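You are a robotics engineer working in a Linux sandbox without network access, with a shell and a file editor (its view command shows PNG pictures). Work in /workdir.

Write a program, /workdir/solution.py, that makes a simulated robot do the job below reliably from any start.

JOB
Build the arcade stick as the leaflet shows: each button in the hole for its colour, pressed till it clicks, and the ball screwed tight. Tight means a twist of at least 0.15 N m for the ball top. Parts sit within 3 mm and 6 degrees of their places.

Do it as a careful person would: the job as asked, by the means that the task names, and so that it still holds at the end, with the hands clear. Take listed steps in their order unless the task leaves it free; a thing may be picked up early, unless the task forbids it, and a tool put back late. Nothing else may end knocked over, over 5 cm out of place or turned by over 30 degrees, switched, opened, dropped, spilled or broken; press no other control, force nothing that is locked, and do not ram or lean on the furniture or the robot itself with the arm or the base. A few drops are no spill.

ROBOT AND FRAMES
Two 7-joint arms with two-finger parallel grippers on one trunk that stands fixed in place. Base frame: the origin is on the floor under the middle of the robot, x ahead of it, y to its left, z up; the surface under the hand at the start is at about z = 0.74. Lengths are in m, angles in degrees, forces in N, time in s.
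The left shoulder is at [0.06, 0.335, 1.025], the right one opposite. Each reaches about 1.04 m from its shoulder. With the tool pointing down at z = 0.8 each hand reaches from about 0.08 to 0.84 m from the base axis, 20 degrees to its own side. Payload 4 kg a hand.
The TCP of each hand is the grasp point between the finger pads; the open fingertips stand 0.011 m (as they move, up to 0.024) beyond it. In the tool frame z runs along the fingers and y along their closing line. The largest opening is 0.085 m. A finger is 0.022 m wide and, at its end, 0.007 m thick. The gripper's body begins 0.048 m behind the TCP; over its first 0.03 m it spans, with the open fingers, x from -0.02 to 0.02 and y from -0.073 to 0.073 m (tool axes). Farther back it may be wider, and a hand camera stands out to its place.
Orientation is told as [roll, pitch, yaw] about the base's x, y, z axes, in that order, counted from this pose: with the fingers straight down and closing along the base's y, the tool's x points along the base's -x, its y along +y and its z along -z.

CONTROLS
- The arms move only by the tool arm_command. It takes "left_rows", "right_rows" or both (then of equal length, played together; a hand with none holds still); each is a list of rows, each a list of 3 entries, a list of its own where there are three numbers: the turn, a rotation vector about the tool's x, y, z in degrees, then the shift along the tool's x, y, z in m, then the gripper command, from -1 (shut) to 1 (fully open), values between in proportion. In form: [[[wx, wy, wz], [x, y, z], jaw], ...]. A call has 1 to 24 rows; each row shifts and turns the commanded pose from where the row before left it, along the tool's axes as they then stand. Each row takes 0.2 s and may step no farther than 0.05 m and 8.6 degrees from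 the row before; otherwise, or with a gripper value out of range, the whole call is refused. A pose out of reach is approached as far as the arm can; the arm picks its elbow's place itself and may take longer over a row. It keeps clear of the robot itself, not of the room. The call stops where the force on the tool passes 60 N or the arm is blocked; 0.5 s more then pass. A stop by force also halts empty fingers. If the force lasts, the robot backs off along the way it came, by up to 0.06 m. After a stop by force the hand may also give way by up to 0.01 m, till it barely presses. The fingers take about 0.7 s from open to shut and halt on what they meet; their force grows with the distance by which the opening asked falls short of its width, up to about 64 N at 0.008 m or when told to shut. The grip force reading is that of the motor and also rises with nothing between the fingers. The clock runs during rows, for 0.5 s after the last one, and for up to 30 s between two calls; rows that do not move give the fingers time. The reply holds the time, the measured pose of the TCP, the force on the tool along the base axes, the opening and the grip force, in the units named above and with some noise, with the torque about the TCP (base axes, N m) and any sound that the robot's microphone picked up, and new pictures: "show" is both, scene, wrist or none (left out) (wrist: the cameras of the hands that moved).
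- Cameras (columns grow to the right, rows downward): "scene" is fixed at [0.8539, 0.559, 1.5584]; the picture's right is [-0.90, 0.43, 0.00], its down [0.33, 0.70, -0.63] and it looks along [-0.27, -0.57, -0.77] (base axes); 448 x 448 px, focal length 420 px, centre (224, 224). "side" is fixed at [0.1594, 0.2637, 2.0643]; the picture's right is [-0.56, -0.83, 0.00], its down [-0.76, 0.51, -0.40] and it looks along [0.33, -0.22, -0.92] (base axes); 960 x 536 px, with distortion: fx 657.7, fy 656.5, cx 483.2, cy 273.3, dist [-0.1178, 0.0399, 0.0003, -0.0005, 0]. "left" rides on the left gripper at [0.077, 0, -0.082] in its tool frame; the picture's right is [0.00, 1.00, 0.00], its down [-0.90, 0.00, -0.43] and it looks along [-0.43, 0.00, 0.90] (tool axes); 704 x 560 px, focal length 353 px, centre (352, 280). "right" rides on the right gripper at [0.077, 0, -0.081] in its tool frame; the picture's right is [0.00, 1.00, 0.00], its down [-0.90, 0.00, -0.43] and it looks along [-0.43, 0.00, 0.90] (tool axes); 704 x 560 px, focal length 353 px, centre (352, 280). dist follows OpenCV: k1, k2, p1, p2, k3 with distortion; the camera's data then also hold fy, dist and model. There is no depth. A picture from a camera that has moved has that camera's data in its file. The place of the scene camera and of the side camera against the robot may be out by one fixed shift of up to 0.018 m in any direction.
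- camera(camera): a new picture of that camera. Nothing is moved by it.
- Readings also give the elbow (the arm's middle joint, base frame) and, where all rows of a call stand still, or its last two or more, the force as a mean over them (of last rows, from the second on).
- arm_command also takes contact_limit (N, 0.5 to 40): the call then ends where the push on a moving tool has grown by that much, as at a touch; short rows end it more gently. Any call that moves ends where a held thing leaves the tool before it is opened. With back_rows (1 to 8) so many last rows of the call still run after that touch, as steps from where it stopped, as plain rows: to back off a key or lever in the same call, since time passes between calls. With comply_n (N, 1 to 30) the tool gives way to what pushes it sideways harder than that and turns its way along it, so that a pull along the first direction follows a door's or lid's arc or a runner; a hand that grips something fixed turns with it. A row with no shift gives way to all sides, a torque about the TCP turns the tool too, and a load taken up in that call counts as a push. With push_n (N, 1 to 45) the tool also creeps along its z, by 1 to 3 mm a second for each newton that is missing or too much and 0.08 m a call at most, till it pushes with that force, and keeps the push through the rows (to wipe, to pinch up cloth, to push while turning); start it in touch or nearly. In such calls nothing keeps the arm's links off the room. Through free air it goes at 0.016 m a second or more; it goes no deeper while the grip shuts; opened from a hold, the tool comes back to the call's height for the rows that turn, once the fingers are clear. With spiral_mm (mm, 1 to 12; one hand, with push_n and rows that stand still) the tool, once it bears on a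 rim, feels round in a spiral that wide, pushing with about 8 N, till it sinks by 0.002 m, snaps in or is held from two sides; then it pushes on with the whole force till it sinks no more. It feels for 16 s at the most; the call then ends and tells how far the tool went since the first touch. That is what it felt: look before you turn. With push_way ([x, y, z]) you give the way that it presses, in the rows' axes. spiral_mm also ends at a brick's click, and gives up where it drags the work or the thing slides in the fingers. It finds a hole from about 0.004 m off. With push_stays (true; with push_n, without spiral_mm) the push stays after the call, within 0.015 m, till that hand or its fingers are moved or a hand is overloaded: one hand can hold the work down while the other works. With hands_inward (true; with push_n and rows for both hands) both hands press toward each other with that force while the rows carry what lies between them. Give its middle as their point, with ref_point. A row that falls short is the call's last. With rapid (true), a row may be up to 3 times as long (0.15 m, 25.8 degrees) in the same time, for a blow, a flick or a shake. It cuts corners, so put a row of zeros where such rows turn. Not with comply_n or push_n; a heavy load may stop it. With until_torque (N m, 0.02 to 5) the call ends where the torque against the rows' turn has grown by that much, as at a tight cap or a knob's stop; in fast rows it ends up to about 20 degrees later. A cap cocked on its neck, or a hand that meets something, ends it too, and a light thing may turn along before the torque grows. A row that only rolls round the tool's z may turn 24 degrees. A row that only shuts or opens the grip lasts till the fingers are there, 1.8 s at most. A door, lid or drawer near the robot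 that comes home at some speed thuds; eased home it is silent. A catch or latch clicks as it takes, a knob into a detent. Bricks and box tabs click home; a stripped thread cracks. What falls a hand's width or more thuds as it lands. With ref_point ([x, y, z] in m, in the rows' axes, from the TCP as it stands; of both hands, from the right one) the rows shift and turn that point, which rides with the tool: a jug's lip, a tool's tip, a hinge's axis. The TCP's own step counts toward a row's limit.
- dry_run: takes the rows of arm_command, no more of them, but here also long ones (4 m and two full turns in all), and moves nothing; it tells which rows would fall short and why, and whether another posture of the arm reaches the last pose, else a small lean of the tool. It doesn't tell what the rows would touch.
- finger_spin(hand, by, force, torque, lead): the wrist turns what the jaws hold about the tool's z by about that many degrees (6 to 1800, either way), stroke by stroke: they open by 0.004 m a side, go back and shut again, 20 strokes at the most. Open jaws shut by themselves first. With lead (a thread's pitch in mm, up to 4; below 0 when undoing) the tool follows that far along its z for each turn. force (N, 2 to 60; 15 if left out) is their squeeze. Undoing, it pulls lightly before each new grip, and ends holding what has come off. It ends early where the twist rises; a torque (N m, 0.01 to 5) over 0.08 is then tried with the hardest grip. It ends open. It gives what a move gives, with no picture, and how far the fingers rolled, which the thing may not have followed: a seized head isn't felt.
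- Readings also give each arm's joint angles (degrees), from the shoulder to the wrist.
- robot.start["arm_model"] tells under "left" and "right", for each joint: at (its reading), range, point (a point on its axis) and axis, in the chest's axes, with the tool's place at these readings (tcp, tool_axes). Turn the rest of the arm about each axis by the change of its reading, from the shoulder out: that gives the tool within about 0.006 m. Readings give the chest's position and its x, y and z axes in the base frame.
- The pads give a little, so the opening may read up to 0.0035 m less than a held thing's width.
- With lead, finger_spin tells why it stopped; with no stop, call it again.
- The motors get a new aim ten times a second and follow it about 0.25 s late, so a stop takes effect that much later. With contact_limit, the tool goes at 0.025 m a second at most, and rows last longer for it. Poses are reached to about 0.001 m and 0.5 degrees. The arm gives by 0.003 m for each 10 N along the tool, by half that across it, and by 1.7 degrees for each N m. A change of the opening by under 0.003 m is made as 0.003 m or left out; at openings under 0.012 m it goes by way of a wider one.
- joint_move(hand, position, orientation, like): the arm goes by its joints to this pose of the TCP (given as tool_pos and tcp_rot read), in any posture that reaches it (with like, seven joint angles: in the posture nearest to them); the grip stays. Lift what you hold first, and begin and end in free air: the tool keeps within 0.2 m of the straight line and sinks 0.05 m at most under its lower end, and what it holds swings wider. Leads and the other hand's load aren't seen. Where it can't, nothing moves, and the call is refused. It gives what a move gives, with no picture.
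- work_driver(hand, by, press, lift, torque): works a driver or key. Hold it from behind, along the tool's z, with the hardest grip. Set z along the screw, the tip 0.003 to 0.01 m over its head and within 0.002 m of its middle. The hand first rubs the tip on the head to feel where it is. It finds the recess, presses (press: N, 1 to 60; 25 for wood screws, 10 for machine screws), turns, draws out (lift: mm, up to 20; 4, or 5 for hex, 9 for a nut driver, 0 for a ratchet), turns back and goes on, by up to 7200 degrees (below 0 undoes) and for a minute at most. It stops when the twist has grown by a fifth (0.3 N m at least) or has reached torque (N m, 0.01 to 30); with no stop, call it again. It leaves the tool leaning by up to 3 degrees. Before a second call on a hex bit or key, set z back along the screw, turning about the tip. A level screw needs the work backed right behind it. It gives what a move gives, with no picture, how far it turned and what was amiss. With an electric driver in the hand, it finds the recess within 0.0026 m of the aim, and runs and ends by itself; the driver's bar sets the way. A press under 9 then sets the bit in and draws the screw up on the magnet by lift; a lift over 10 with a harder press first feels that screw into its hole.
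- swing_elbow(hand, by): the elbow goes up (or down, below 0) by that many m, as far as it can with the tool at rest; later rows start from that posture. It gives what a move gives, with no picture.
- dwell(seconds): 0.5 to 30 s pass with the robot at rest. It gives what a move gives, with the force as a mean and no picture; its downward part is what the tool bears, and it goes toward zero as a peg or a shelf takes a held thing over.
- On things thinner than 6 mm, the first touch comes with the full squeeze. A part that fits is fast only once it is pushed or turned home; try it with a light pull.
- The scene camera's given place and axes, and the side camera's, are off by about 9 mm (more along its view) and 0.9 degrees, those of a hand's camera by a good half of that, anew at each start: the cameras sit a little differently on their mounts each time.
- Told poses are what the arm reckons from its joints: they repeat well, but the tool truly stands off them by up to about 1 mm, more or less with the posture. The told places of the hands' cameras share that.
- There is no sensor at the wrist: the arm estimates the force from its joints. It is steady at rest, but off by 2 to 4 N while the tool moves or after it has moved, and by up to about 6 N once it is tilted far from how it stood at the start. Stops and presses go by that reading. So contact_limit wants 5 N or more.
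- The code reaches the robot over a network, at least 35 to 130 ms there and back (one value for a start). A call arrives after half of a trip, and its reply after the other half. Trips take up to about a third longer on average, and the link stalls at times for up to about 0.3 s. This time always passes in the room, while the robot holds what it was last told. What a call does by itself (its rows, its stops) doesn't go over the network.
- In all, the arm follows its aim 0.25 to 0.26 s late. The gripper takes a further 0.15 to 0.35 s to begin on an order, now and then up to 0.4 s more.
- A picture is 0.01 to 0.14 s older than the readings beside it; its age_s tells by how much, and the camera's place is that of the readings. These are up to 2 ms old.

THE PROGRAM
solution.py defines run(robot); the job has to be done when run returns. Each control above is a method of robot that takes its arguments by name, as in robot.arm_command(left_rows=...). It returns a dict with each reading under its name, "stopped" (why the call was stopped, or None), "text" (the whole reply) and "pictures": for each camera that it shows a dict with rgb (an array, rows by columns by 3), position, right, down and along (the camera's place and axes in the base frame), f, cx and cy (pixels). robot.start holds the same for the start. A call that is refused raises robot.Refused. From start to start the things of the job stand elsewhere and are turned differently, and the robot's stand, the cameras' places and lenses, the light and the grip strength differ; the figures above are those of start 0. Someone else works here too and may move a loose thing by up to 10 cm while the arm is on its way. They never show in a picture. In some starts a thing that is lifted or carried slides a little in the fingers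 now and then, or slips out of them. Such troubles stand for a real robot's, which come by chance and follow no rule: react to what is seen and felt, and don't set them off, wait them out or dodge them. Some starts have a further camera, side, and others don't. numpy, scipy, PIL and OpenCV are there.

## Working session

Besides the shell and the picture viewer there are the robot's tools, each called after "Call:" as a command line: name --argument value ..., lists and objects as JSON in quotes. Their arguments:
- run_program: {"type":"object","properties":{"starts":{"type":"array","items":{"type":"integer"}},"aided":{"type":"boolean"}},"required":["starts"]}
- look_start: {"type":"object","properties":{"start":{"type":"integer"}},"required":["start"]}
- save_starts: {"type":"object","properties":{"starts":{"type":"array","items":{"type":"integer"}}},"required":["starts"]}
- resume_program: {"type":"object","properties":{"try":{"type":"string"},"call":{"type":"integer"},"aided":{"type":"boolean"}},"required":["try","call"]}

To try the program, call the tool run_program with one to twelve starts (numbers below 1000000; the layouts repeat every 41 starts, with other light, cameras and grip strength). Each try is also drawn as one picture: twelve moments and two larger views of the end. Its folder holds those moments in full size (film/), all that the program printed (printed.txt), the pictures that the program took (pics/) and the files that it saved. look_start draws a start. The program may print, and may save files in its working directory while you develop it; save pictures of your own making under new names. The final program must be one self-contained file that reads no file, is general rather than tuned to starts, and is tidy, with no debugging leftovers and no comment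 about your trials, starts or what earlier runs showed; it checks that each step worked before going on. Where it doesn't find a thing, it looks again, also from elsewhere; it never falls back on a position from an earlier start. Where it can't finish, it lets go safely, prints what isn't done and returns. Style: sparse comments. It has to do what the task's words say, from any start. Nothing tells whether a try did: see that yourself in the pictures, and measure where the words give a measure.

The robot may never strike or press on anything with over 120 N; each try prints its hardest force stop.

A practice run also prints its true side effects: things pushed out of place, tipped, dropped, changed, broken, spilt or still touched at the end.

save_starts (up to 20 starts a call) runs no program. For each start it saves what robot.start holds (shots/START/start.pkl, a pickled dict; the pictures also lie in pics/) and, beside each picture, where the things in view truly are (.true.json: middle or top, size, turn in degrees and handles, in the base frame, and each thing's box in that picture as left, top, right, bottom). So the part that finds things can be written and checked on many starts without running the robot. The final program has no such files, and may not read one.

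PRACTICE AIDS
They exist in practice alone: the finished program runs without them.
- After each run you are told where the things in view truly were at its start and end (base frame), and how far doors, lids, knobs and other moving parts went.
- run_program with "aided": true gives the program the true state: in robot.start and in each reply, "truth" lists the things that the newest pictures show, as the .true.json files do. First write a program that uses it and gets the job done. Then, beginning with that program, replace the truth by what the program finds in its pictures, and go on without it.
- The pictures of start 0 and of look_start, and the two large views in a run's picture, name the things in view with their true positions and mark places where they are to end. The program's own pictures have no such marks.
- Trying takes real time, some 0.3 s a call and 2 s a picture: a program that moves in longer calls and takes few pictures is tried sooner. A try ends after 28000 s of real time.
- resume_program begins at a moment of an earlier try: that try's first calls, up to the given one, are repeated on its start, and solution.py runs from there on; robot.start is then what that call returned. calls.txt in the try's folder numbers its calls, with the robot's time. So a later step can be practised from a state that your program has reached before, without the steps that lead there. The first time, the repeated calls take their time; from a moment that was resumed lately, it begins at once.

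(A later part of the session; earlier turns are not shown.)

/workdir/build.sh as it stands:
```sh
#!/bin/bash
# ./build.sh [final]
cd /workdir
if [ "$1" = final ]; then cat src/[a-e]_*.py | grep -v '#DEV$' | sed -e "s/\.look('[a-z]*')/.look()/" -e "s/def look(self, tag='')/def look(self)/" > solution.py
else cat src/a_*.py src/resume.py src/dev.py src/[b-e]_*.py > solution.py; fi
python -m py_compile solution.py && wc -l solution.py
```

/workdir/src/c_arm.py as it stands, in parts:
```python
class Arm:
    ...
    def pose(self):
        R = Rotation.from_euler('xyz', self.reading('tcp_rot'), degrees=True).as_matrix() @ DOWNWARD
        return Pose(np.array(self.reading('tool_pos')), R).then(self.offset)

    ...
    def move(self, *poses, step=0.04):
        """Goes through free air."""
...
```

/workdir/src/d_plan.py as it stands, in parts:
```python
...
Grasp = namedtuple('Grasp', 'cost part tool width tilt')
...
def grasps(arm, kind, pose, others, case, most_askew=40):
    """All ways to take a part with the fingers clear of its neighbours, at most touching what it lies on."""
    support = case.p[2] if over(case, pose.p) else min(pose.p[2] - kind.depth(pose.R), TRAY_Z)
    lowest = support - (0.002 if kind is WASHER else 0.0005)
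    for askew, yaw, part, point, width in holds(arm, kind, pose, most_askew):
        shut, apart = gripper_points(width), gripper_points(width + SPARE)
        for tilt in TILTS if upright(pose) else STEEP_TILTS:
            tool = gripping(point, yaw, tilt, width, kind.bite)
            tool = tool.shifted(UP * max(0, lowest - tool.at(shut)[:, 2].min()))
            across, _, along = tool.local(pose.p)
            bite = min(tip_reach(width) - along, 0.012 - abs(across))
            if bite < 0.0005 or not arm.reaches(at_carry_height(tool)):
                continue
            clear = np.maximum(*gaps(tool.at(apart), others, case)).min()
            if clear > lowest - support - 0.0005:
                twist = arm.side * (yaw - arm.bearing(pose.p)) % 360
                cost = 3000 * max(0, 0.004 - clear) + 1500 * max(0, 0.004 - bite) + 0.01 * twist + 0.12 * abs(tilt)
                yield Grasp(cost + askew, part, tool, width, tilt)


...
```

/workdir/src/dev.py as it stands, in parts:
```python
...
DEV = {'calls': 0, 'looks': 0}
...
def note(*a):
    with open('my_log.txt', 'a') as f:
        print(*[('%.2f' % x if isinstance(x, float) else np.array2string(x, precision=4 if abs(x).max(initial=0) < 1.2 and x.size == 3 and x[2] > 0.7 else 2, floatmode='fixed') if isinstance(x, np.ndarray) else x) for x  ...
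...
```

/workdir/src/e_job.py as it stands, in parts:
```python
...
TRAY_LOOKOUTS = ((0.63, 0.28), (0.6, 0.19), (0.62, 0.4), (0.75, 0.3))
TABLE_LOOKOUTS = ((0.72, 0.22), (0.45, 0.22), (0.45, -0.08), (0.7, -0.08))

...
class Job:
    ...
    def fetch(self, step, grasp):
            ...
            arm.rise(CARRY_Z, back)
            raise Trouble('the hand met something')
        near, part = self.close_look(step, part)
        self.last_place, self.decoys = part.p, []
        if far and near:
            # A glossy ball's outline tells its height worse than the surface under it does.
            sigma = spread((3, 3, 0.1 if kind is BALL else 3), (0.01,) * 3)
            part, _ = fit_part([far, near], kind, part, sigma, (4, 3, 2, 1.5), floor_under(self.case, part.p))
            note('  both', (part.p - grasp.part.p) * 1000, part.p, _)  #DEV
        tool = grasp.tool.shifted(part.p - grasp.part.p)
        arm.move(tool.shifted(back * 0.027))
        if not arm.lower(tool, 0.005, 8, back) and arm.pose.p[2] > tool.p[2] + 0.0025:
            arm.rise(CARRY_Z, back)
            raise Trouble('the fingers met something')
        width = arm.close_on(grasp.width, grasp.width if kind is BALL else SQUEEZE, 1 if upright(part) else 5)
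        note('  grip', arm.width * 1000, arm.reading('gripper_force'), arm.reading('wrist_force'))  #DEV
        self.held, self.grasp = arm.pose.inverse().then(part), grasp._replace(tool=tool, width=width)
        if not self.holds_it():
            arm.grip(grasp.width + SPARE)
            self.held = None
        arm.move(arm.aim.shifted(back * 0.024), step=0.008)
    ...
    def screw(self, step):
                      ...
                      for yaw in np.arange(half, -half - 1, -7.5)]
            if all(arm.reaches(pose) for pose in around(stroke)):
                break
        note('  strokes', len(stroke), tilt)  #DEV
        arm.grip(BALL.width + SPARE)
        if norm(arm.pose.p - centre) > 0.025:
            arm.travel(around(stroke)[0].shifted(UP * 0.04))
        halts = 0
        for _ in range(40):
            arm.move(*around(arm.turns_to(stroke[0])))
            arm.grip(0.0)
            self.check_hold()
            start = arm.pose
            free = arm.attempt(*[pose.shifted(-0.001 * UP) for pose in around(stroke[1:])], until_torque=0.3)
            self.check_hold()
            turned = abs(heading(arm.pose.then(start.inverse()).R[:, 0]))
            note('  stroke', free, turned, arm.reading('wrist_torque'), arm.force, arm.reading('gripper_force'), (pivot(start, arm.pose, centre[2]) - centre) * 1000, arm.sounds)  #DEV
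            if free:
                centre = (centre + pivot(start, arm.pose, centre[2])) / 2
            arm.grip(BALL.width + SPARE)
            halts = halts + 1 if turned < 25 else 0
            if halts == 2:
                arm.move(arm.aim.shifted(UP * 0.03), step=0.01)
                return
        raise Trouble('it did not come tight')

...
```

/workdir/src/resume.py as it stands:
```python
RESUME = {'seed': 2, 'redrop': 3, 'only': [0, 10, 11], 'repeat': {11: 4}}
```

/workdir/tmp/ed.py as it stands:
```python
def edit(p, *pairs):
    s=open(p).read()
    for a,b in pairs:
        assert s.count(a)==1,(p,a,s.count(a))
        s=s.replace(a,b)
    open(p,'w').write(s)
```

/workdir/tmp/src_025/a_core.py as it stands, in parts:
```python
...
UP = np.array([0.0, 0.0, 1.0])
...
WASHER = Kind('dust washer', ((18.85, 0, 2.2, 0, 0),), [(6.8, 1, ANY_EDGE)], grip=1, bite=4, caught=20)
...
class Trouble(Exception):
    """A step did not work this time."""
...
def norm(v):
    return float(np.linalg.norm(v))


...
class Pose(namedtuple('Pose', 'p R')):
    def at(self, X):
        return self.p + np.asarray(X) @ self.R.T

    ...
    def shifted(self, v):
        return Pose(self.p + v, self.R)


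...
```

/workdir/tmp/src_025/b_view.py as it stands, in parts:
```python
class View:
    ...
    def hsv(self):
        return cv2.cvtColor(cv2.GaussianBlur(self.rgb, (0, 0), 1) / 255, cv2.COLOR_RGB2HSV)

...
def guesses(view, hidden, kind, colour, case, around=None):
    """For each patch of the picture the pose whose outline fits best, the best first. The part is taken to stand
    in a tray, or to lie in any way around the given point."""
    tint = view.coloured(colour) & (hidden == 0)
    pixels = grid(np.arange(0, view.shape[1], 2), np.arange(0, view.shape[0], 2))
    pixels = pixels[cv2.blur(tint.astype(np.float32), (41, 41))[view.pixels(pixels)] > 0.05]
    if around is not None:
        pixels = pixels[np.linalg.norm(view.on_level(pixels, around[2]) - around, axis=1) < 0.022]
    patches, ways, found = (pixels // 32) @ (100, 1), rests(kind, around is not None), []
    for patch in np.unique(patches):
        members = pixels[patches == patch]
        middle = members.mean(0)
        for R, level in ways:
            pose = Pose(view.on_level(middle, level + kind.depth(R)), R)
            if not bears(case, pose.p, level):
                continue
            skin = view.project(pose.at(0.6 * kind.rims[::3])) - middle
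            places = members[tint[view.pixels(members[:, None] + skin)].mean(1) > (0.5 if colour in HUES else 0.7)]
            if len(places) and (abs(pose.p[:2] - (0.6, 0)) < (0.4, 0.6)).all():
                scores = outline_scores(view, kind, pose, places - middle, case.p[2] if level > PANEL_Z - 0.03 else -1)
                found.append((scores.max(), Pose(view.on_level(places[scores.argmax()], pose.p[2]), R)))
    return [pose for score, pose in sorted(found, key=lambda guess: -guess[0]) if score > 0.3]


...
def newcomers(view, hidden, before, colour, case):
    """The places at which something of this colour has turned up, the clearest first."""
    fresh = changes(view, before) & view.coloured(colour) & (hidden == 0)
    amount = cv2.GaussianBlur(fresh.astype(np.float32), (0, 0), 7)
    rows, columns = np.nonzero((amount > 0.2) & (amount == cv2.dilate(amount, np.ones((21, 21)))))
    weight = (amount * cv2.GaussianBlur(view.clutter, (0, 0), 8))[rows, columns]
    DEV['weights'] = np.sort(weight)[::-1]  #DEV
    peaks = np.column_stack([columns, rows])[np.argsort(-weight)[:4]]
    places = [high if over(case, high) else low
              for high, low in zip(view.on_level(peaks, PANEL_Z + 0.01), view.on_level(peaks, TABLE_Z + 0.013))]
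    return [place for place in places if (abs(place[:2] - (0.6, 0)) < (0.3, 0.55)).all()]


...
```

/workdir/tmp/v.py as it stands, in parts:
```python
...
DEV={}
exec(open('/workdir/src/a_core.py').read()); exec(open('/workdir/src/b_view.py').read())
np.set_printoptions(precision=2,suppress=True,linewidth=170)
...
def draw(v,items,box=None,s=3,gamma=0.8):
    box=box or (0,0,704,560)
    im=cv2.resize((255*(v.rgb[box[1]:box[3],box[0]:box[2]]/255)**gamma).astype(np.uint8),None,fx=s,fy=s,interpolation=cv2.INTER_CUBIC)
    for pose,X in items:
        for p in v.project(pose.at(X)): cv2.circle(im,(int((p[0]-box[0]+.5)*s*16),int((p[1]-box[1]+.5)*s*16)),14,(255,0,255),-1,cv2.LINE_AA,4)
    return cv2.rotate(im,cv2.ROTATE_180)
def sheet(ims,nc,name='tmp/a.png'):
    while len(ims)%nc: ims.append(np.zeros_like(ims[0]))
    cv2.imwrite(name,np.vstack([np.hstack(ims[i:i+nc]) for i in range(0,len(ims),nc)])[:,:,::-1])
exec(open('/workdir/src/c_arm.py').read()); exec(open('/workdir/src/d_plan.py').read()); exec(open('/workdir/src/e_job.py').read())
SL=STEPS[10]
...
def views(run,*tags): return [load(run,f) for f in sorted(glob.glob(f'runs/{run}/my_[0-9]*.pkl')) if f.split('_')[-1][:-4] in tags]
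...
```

View /workdir/tmp/a.png

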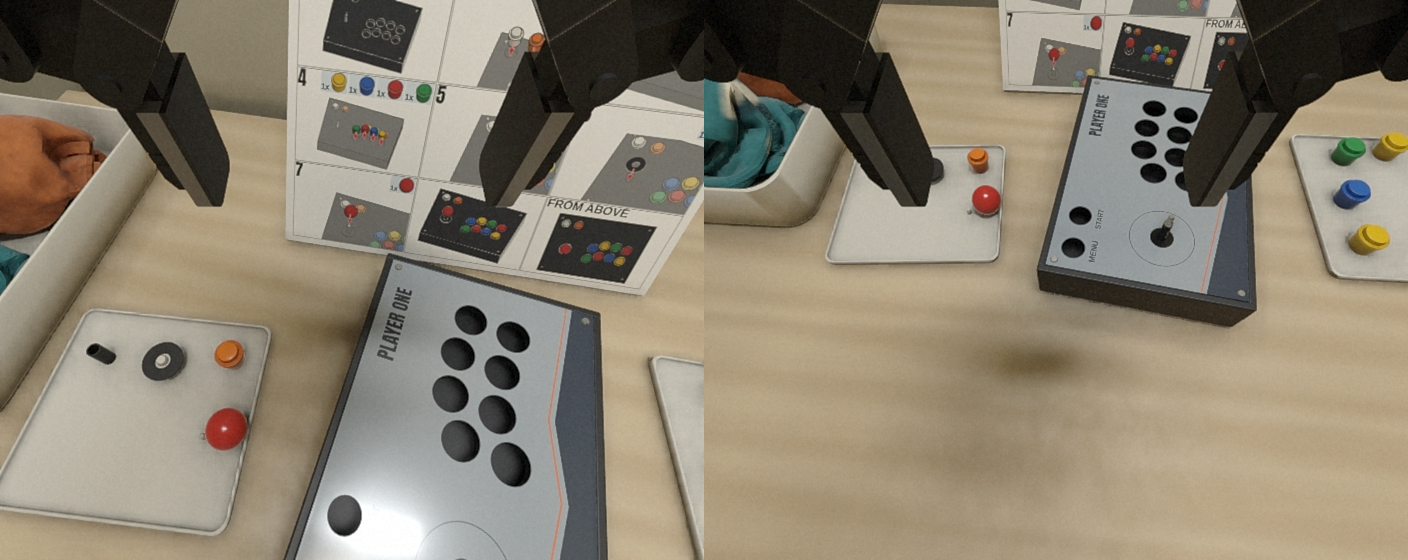

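```bash
cd /workdir; cat > tmp/e1.py <<'E'
exec(open('tmp/ed.py').read())
edit('src/b_view.py',
("if len(places) and (abs(pose.p[:2] - (0.6, 0)) < (0.4, 0.6)).all():","if len(places) and (around is not None or (abs(pose.p[:2] - (0.65, 0)) < (0.3, 0.58)).all()):"),
("    return [place for place in places if (abs(place[:2] - (0.6, 0)) < (0.3, 0.55)).all()]","    return [place for place in places if 0.26 < place[0] < 0.92 and -0.52 < place[1] < 0.75]"))
edit('src/d_plan.py',
("""            tool = tool.shifted(UP * max(0, lowest - tool.at(shut)[:, 2].min()))
""","""            lift = max(0, lowest - tool.at(shut)[:, 2].min())
            tool = tool.shifted(UP * lift)
"""),
("""                yield Grasp(cost + askew""","""                if kind is WASHER and lift:
                    # Only the pads' corners reach down to a washer that lies flat.
                    cost += 2 * abs(tilt - 32)
                yield Grasp(cost + askew"""))
edit('src/e_job.py',
("TABLE_LOOKOUTS = ((0.72, 0.22), (0.45, 0.22), (0.45, -0.08), (0.7, -0.08))","TABLE_LOOKOUTS = ((0.72, 0.22), (0.5, 0.35), (0.42, 0.2), (0.45, -0.08), (0.7, -0.08))"),
("""            note('  both', (part.p - grasp.part.p) * 1000, part.p, _)  #DEV
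""","""            note('  both', (part.p - grasp.part.p) * 1000, part.p, _)  #DEV
        if abs(part.p[2] - grasp.part.p[2]) > 0.0045:
            self.last_place, self.fallen = part.p, True
            raise Trouble('it does not lie as it seemed to')
"""))
E
python tmp/e1.py; grep -h '^  both' runs/02[1-6]*/my_log.txt | tr -d '[]' | awk '{z=$4; b=int((z+20)); h[b]++} END{for(k=0;k<30;k++) if(h[k]) printf "%d:%d ", k-20, h[k]}'; echo; cat tmp/t24.py | head -40
```

```text
-12:3 -8:1 -6:2 -4:1 -3:2 -2:9 -1:72 0:332 1:78 2:12 3:3 
exec(open('tmp/v.py').read())
class R: pass
worst={}
for s in range(40):
    r=R(); r.start=pickle.load(open(f'shots/{s}/start.pkl','rb')); job=Job(r)
    th=[t for f in glob.glob(f'shots/{s}/pics/*.true.json') for t in json.load(open(f))['things'] if t['name']=='arcade stick'][0]
    job.case=Pose(np.array([*th['centre'][:2],PANEL_Z]),attitude(th.get('turn',th.get('yaw'))))
    for k,step in enumerate(STEPS):
        arm=job.arms[step.hand]; seat=job.seat(step)
        d=min(norm((Pose(seat,attitude(y)@DOWNWARD).at((0.05,0,0))-PARKS[-arm.side])[:2]) for y in arm.yaws(seat)[:22])
        if d<0.22:
            d0=norm((Pose(seat,attitude(arm.yaws(seat)[0])@DOWNWARD).at((0.05,0,0))-PARKS[-arm.side])[:2])
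            print(s,k,seat.round(3),round(d,3),round(d0,3))
        job.done.append(step)
for arm in job.arms.values():
    for x,y in TABLE_LOOKOUTS:
        p=arm.vantage(np.array([x,arm.side*y,TABLE_Z]),0.28,20); print(arm.name,p.p,round(lean(-p.R[:,2])),arm.reaches(p))
```

```bash
cd /workdir; python tmp/t24.py | tail -10; cat > tmp/t30.py <<'E'
exec(open('tmp/v.py').read())
import os
ims=[]
for run in sorted(r for r in os.listdir('runs') if r.startswith('025')):
    best=None
    for v in views(run,'overview'):
        # count of small saturated blobs above the horizon of the case
        im=draw(v,[],None,1)[:300]; hsv=cv2.cvtColor(im,cv2.COLOR_RGB2HSV)
        m=((hsv[...,1]>120)&(hsv[...,0]>45)&(hsv[...,0]<125)).astype(np.uint8)
        n,_,st,c=cv2.connectedComponentsWithStats(m)
        ok=[k for k in range(1,n) if 25<st[k,4]<170]
        for k in ok:
            near=[j for j in ok if norm(c[j]-c[k])<50]
            s=len(near)*(len(near)<=4)+c[k][1]/1000+c[k][0]/1500
            if best is None or s>best[0]: best=(s,im,c[near].mean(0))
    _,im,c=best; x,y=np.clip(c.astype(int),(90,60),(704-90,240))
    ims.append(cv2.resize(im[y-60:y+60,x-90:x+90],None,fx=1.4,fy=1.4,interpolation=cv2.INTER_CUBIC))
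sheet(ims,6)
E
python tmp/t30.py
```

```text
left [0.69 0.22 1.02] 5 True
left [0.49 0.35 1.02] 0 True
left [0.41 0.2  1.02] 0 True
left [ 0.44 -0.08  1.02] 0 True
left [ 0.65 -0.05  1.01] 10 True
right [ 0.69 -0.22  1.02] 5 True
right [ 0.49 -0.35  1.02] 0 True
right [ 0.41 -0.2   1.02] 0 True
right [0.44 0.08 1.02] 0 True
right [0.65 0.05 1.01] 10 True
```

View /workdir/tmp/a.png

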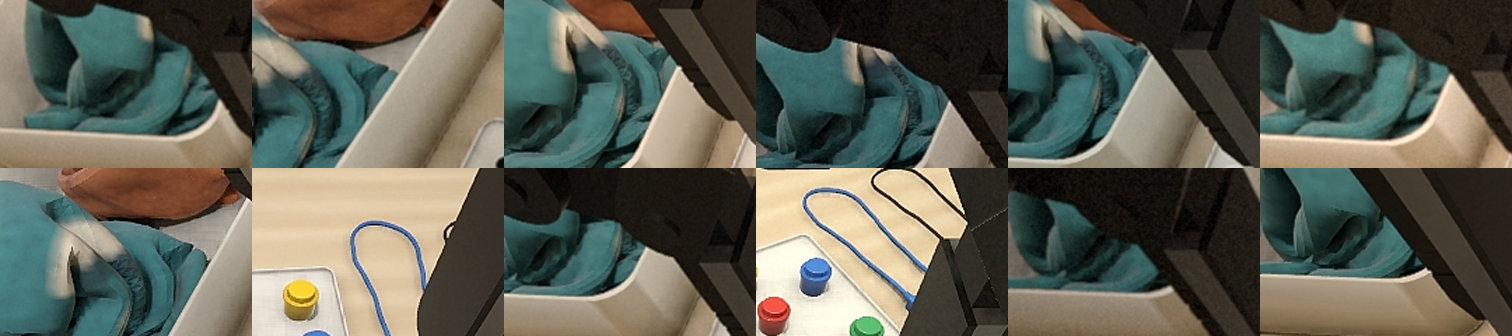

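```bash
cd /workdir; cat > tmp/t30.py <<'E'
exec(open('tmp/v.py').read())
import os
ims=[]
for run in sorted(r for r in os.listdir('runs') if r.startswith('025')):
    v=[v for v in views(run,'overview') if v.hand=='left'][3]
    ims.append(draw(v,[],None,1)[110:320,130:520])
sheet(ims,4)
E
python tmp/t30.py
```

```text
(no output)
```

View /workdir/tmp/a.png

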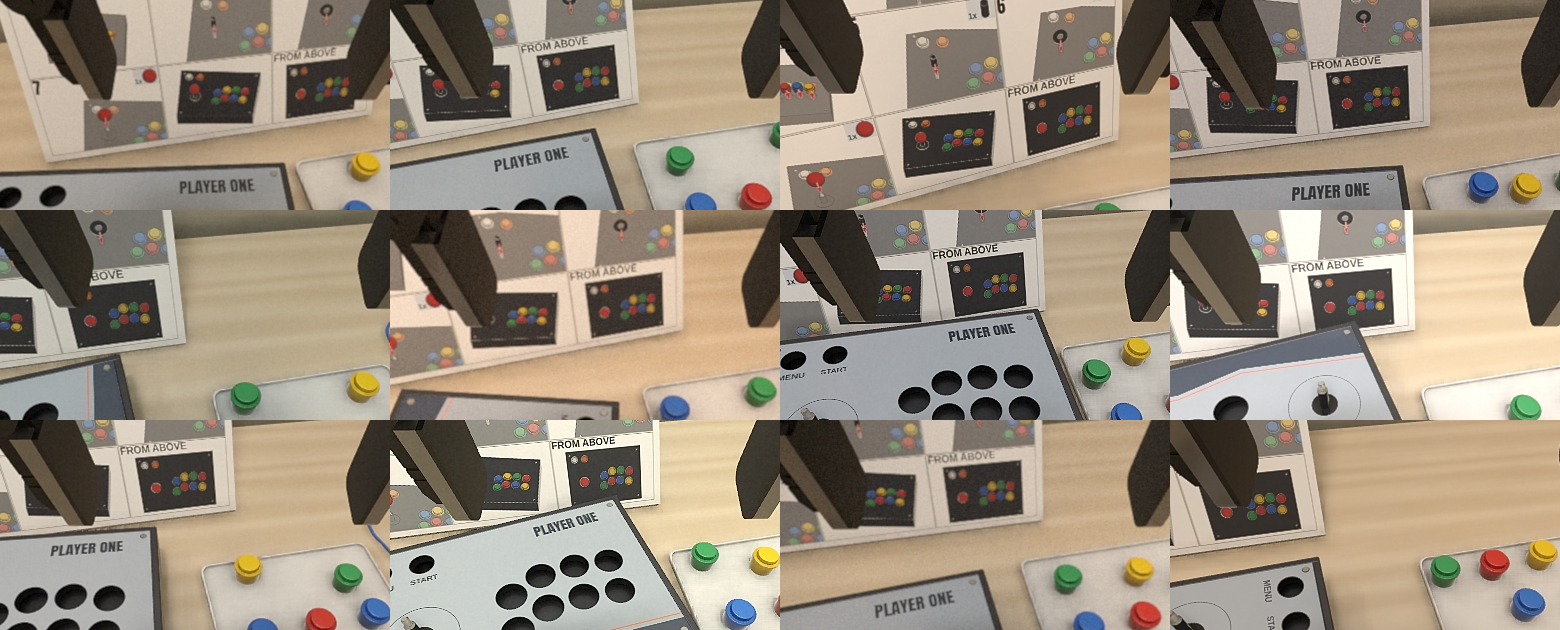

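```bash
cd /workdir; for s in 34 35 36 37 39 69 43 52 53 70; do f=runs/025_start$s/my_log.txt; echo "$s snaps $(grep '^  press' $f | grep -c snap)/$(grep -c '^  press' $f) maxF $(grep '^  press' $f | grep -o '[0-9-]*, [0-9.-]*\]\]' | cut -d, -f1 | sort -n | tail -1) strokes $(grep -c '^  stroke ' $f) $(grep '^  strokes' $f) last: $(grep '^  stroke ' $f | tail -3 | sed -e 's/  stroke //' -e 's/\].*/]/' | tr '\n' ' ') sounds: $(grep -o 'heard:[^'"'"']*' runs/025_start$s/my_calls.txt | sort | uniq -c | tr -s ' \n' ' ')"; done; grep '^  stroke ' runs/025_start52/my_log.txt | tail -5 | cut -c1-120; grep 'torque' runs/025_start52/my_calls.txt | tail -1 | grep -o '\["*stop.*\|\[.stop.*' | cut -c1-400
```

```text
34 snaps 10/10 maxF 31 strokes 16   strokes 15 0 last: False 48.80 [0.06, -0.01, 0.03] False 23.90 [-0.11, -0.32, -0.04] False 21.30 [0.02, -0.59, 0.1]  sounds:  10 heard: snap 
35 snaps 10/10 maxF 37 strokes 18   strokes 15 0 last: False 26.30 [0.39, 0.07, -0.48] False 1.50 [0.2, 0.0, -0.08] False 1.60 [0.08, 0.82, -0.29]  sounds:  10 heard: snap 
36 snaps 10/10 maxF 36 strokes 16   strokes 15 0 last: False 75.70 [0.2, 0.47, -0.08] False 8.40 [0.11, -0.57, -0.13] False 13.40 [0.05, -0.01, -0.29]  sounds:  10 heard: snap 
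37 snaps 10/10 maxF 31 strokes 19   strokes 15 0 last: False 29.20 [0.05, -0.21, -0.27] False 19.90 [0.41, 0.62, -0.29] False 1.70 [0.24, -0.07, -0.32]  sounds:  10 heard: snap 
39 snaps 10/10 maxF 37 strokes 16   strokes 15 4 last: False 83.90 [0.74, -0.16, -0.11] False 9.70 [0.46, -0.11, -0.05] False 16.00 [0.1, 0.25, -0.21]  sounds:  10 heard: snap 
69 snaps 10/10 maxF 39 strokes 16   strokes 15 0 last: False 88.40 [-0.57, -0.28, 0.17] False 10.60 [0.11, -0.17, -0.16] False 2.40 [0.04, 0.0, -0.12]  sounds:  10 heard: snap 
43 snaps 10/10 maxF 35 strokes 17   strokes 15 4 last: False 48.70 [-0.24, -0.63, -0.33] False 16.70 [0.09, 0.17, -0.29] False 1.30 [0.14, 0.1, -0.23]  sounds:  10 heard: snap 
52 snaps 10/10 maxF 33 strokes 22   strokes 11 16 last: False 56.59 [0.35, 0.15, -0.16] False 7.60 [0.35, 0.21, -0.07] False 7.90 [0.05, 0.1, -0.29]  sounds:  10 heard: snap 
53 snaps 10/10 maxF 31 strokes 16   strokes 15 0 last: False 81.50 [0.3, 0.41, -0.16] False 6.00 [0.58, 0.41, -0.45] False 5.00 [0.54, -0.24, -0.22]  sounds:  10 heard: snap 
70 snaps 10/10 maxF 37 strokes 18   strokes 15 8 last: False 34.32 [0.05, 0.31, -0.31] False 0.80 [0.21, 0.37, -0.38] False 1.40 [0.18, -0.36, -0.22]  sounds:  10 heard: snap 
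  stroke False 70.60 [0.15, -0.1, 0.04] [ 1.10 -2.10  0.50] 48.30 [0.30 0.05 0.00] []
  stroke True 75.20 [0.17, 0.08, -0.1] [ 1.40 -2.40  1.70] 47.80 [0.32 0.07 0.00] []
  stroke False 56.59 [0.35, 0.15, -0.16] [ 0.20 -1.80 -0.80] 47.40 [0.01 0.26 0.00] []
  stroke False 7.60 [0.35, 0.21, -0.07] [ 1.20 -1.50 -0.70] 48.00 [0.46 0.30 0.00] []
  stroke False 7.90 [0.05, 0.1, -0.29] [ 0.60 -0.20 -0.10] 47.60 [-0.05 -0.25  0.00] []
['stops so far: 3', 'stopped in row 3 (left hand): the torque grew by the amount asked; the commanded pose is now the measured one']
```

```bash
cd /workdir; for f in runs/02[1-5]*/my_log.txt; do n=$(grep -c '^  stroke ' $f); [ $n -gt 3 ] && echo "$(echo $f | cut -c6-16) $(grep '^  stroke ' $f | awk '{t+=$3; g=$0; if($2=="False") printf "%d:%.0f ", NR, $3} END{printf " total %.0f", t}') grip $(grep '^  stroke ' $f | tail -1 | sed 's/.*\] \([0-9.]*\) \[.*\] \[.*/\1/')"; done
```

```text
021_start13 1:31 20:73 21:9 22:4  total 1471 grip 43.50
021_start15 11:62 15:26 16:8 17:3  total 1465 grip 53.50
021_start18 14:86 15:15 16:1  total 1468 grip 53.90
022_start10 14:88 15:11 16:1  total 1465 grip 49.90
022_start11 20:23 21:8  total 1456 grip 54.70
022_start13 20:15 21:11  total 1455 grip 43.50
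022_start15 14:72 15:19 16:2  total 1461 grip 55.50
022_start17 13:85 14:102 15:9 16:5  total 1464 grip 51.30
022_start18 14:81 15:7 16:4  total 1460 grip 55.80
022_start2/ 14:81 15:4 16:11  total 1462 grip 48.60
022_start20 14:73 15:8 16:13  total 1462 grip 50.10
022_start5/ 14:82 15:12 16:7  total 1465 grip 47.80
022_start8/ 14:76 15:7 16:4  total 1452 grip 43.00
025_start34 14:49 15:24 16:21  total 1460 grip 46.70
025_start35 1:27 5:57 15:103 16:26 17:2 18:2  total 1480 grip 52.70
025_start36 14:76 15:8 16:13  total 1465 grip 41.10
025_start37 4:76 7:58 9:103 14:17 16:9 17:29 18:20 19:2  total 1471 grip 45.80
025_start39 14:84 15:10 16:16  total 1473 grip 60.20
025_start43 12:42 14:98 15:49 16:17 17:1  total 1467 grip 46.10
025_start52 6:47 18:71 20:57 21:8 22:8  total 1467 grip 47.60
025_start53 10:101 14:82 15:6 16:5  total 1453 grip 50.70
025_start69 14:88 15:11 16:2  total 1466 grip 47.30
025_start70 13:16 15:66 16:34 17:1 18:1  total 1485 grip 63.40
```

```bash
cd /workdir; cat > tmp/e1.py <<'E'
exec(open('tmp/ed.py').read())
edit('src/e_job.py',
("        for _ in range(40):\n            arm.move(*around","        for _ in range(45):\n            arm.move(*around"),
("""            halts = halts + 1 if turned < 25 else 0
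            if halts == 2:
""","""            # The torque reading is noisy, so only a row of early halts means tight.
            halts = halts + 1 if turned < 32 else 0
            if halts == 5:
"""))
E
python tmp/e1.py; echo 'RESUME = None' > src/resume.py; ./build.sh; cp -r src tmp/src_027
```

```text
1564 solution.py
```

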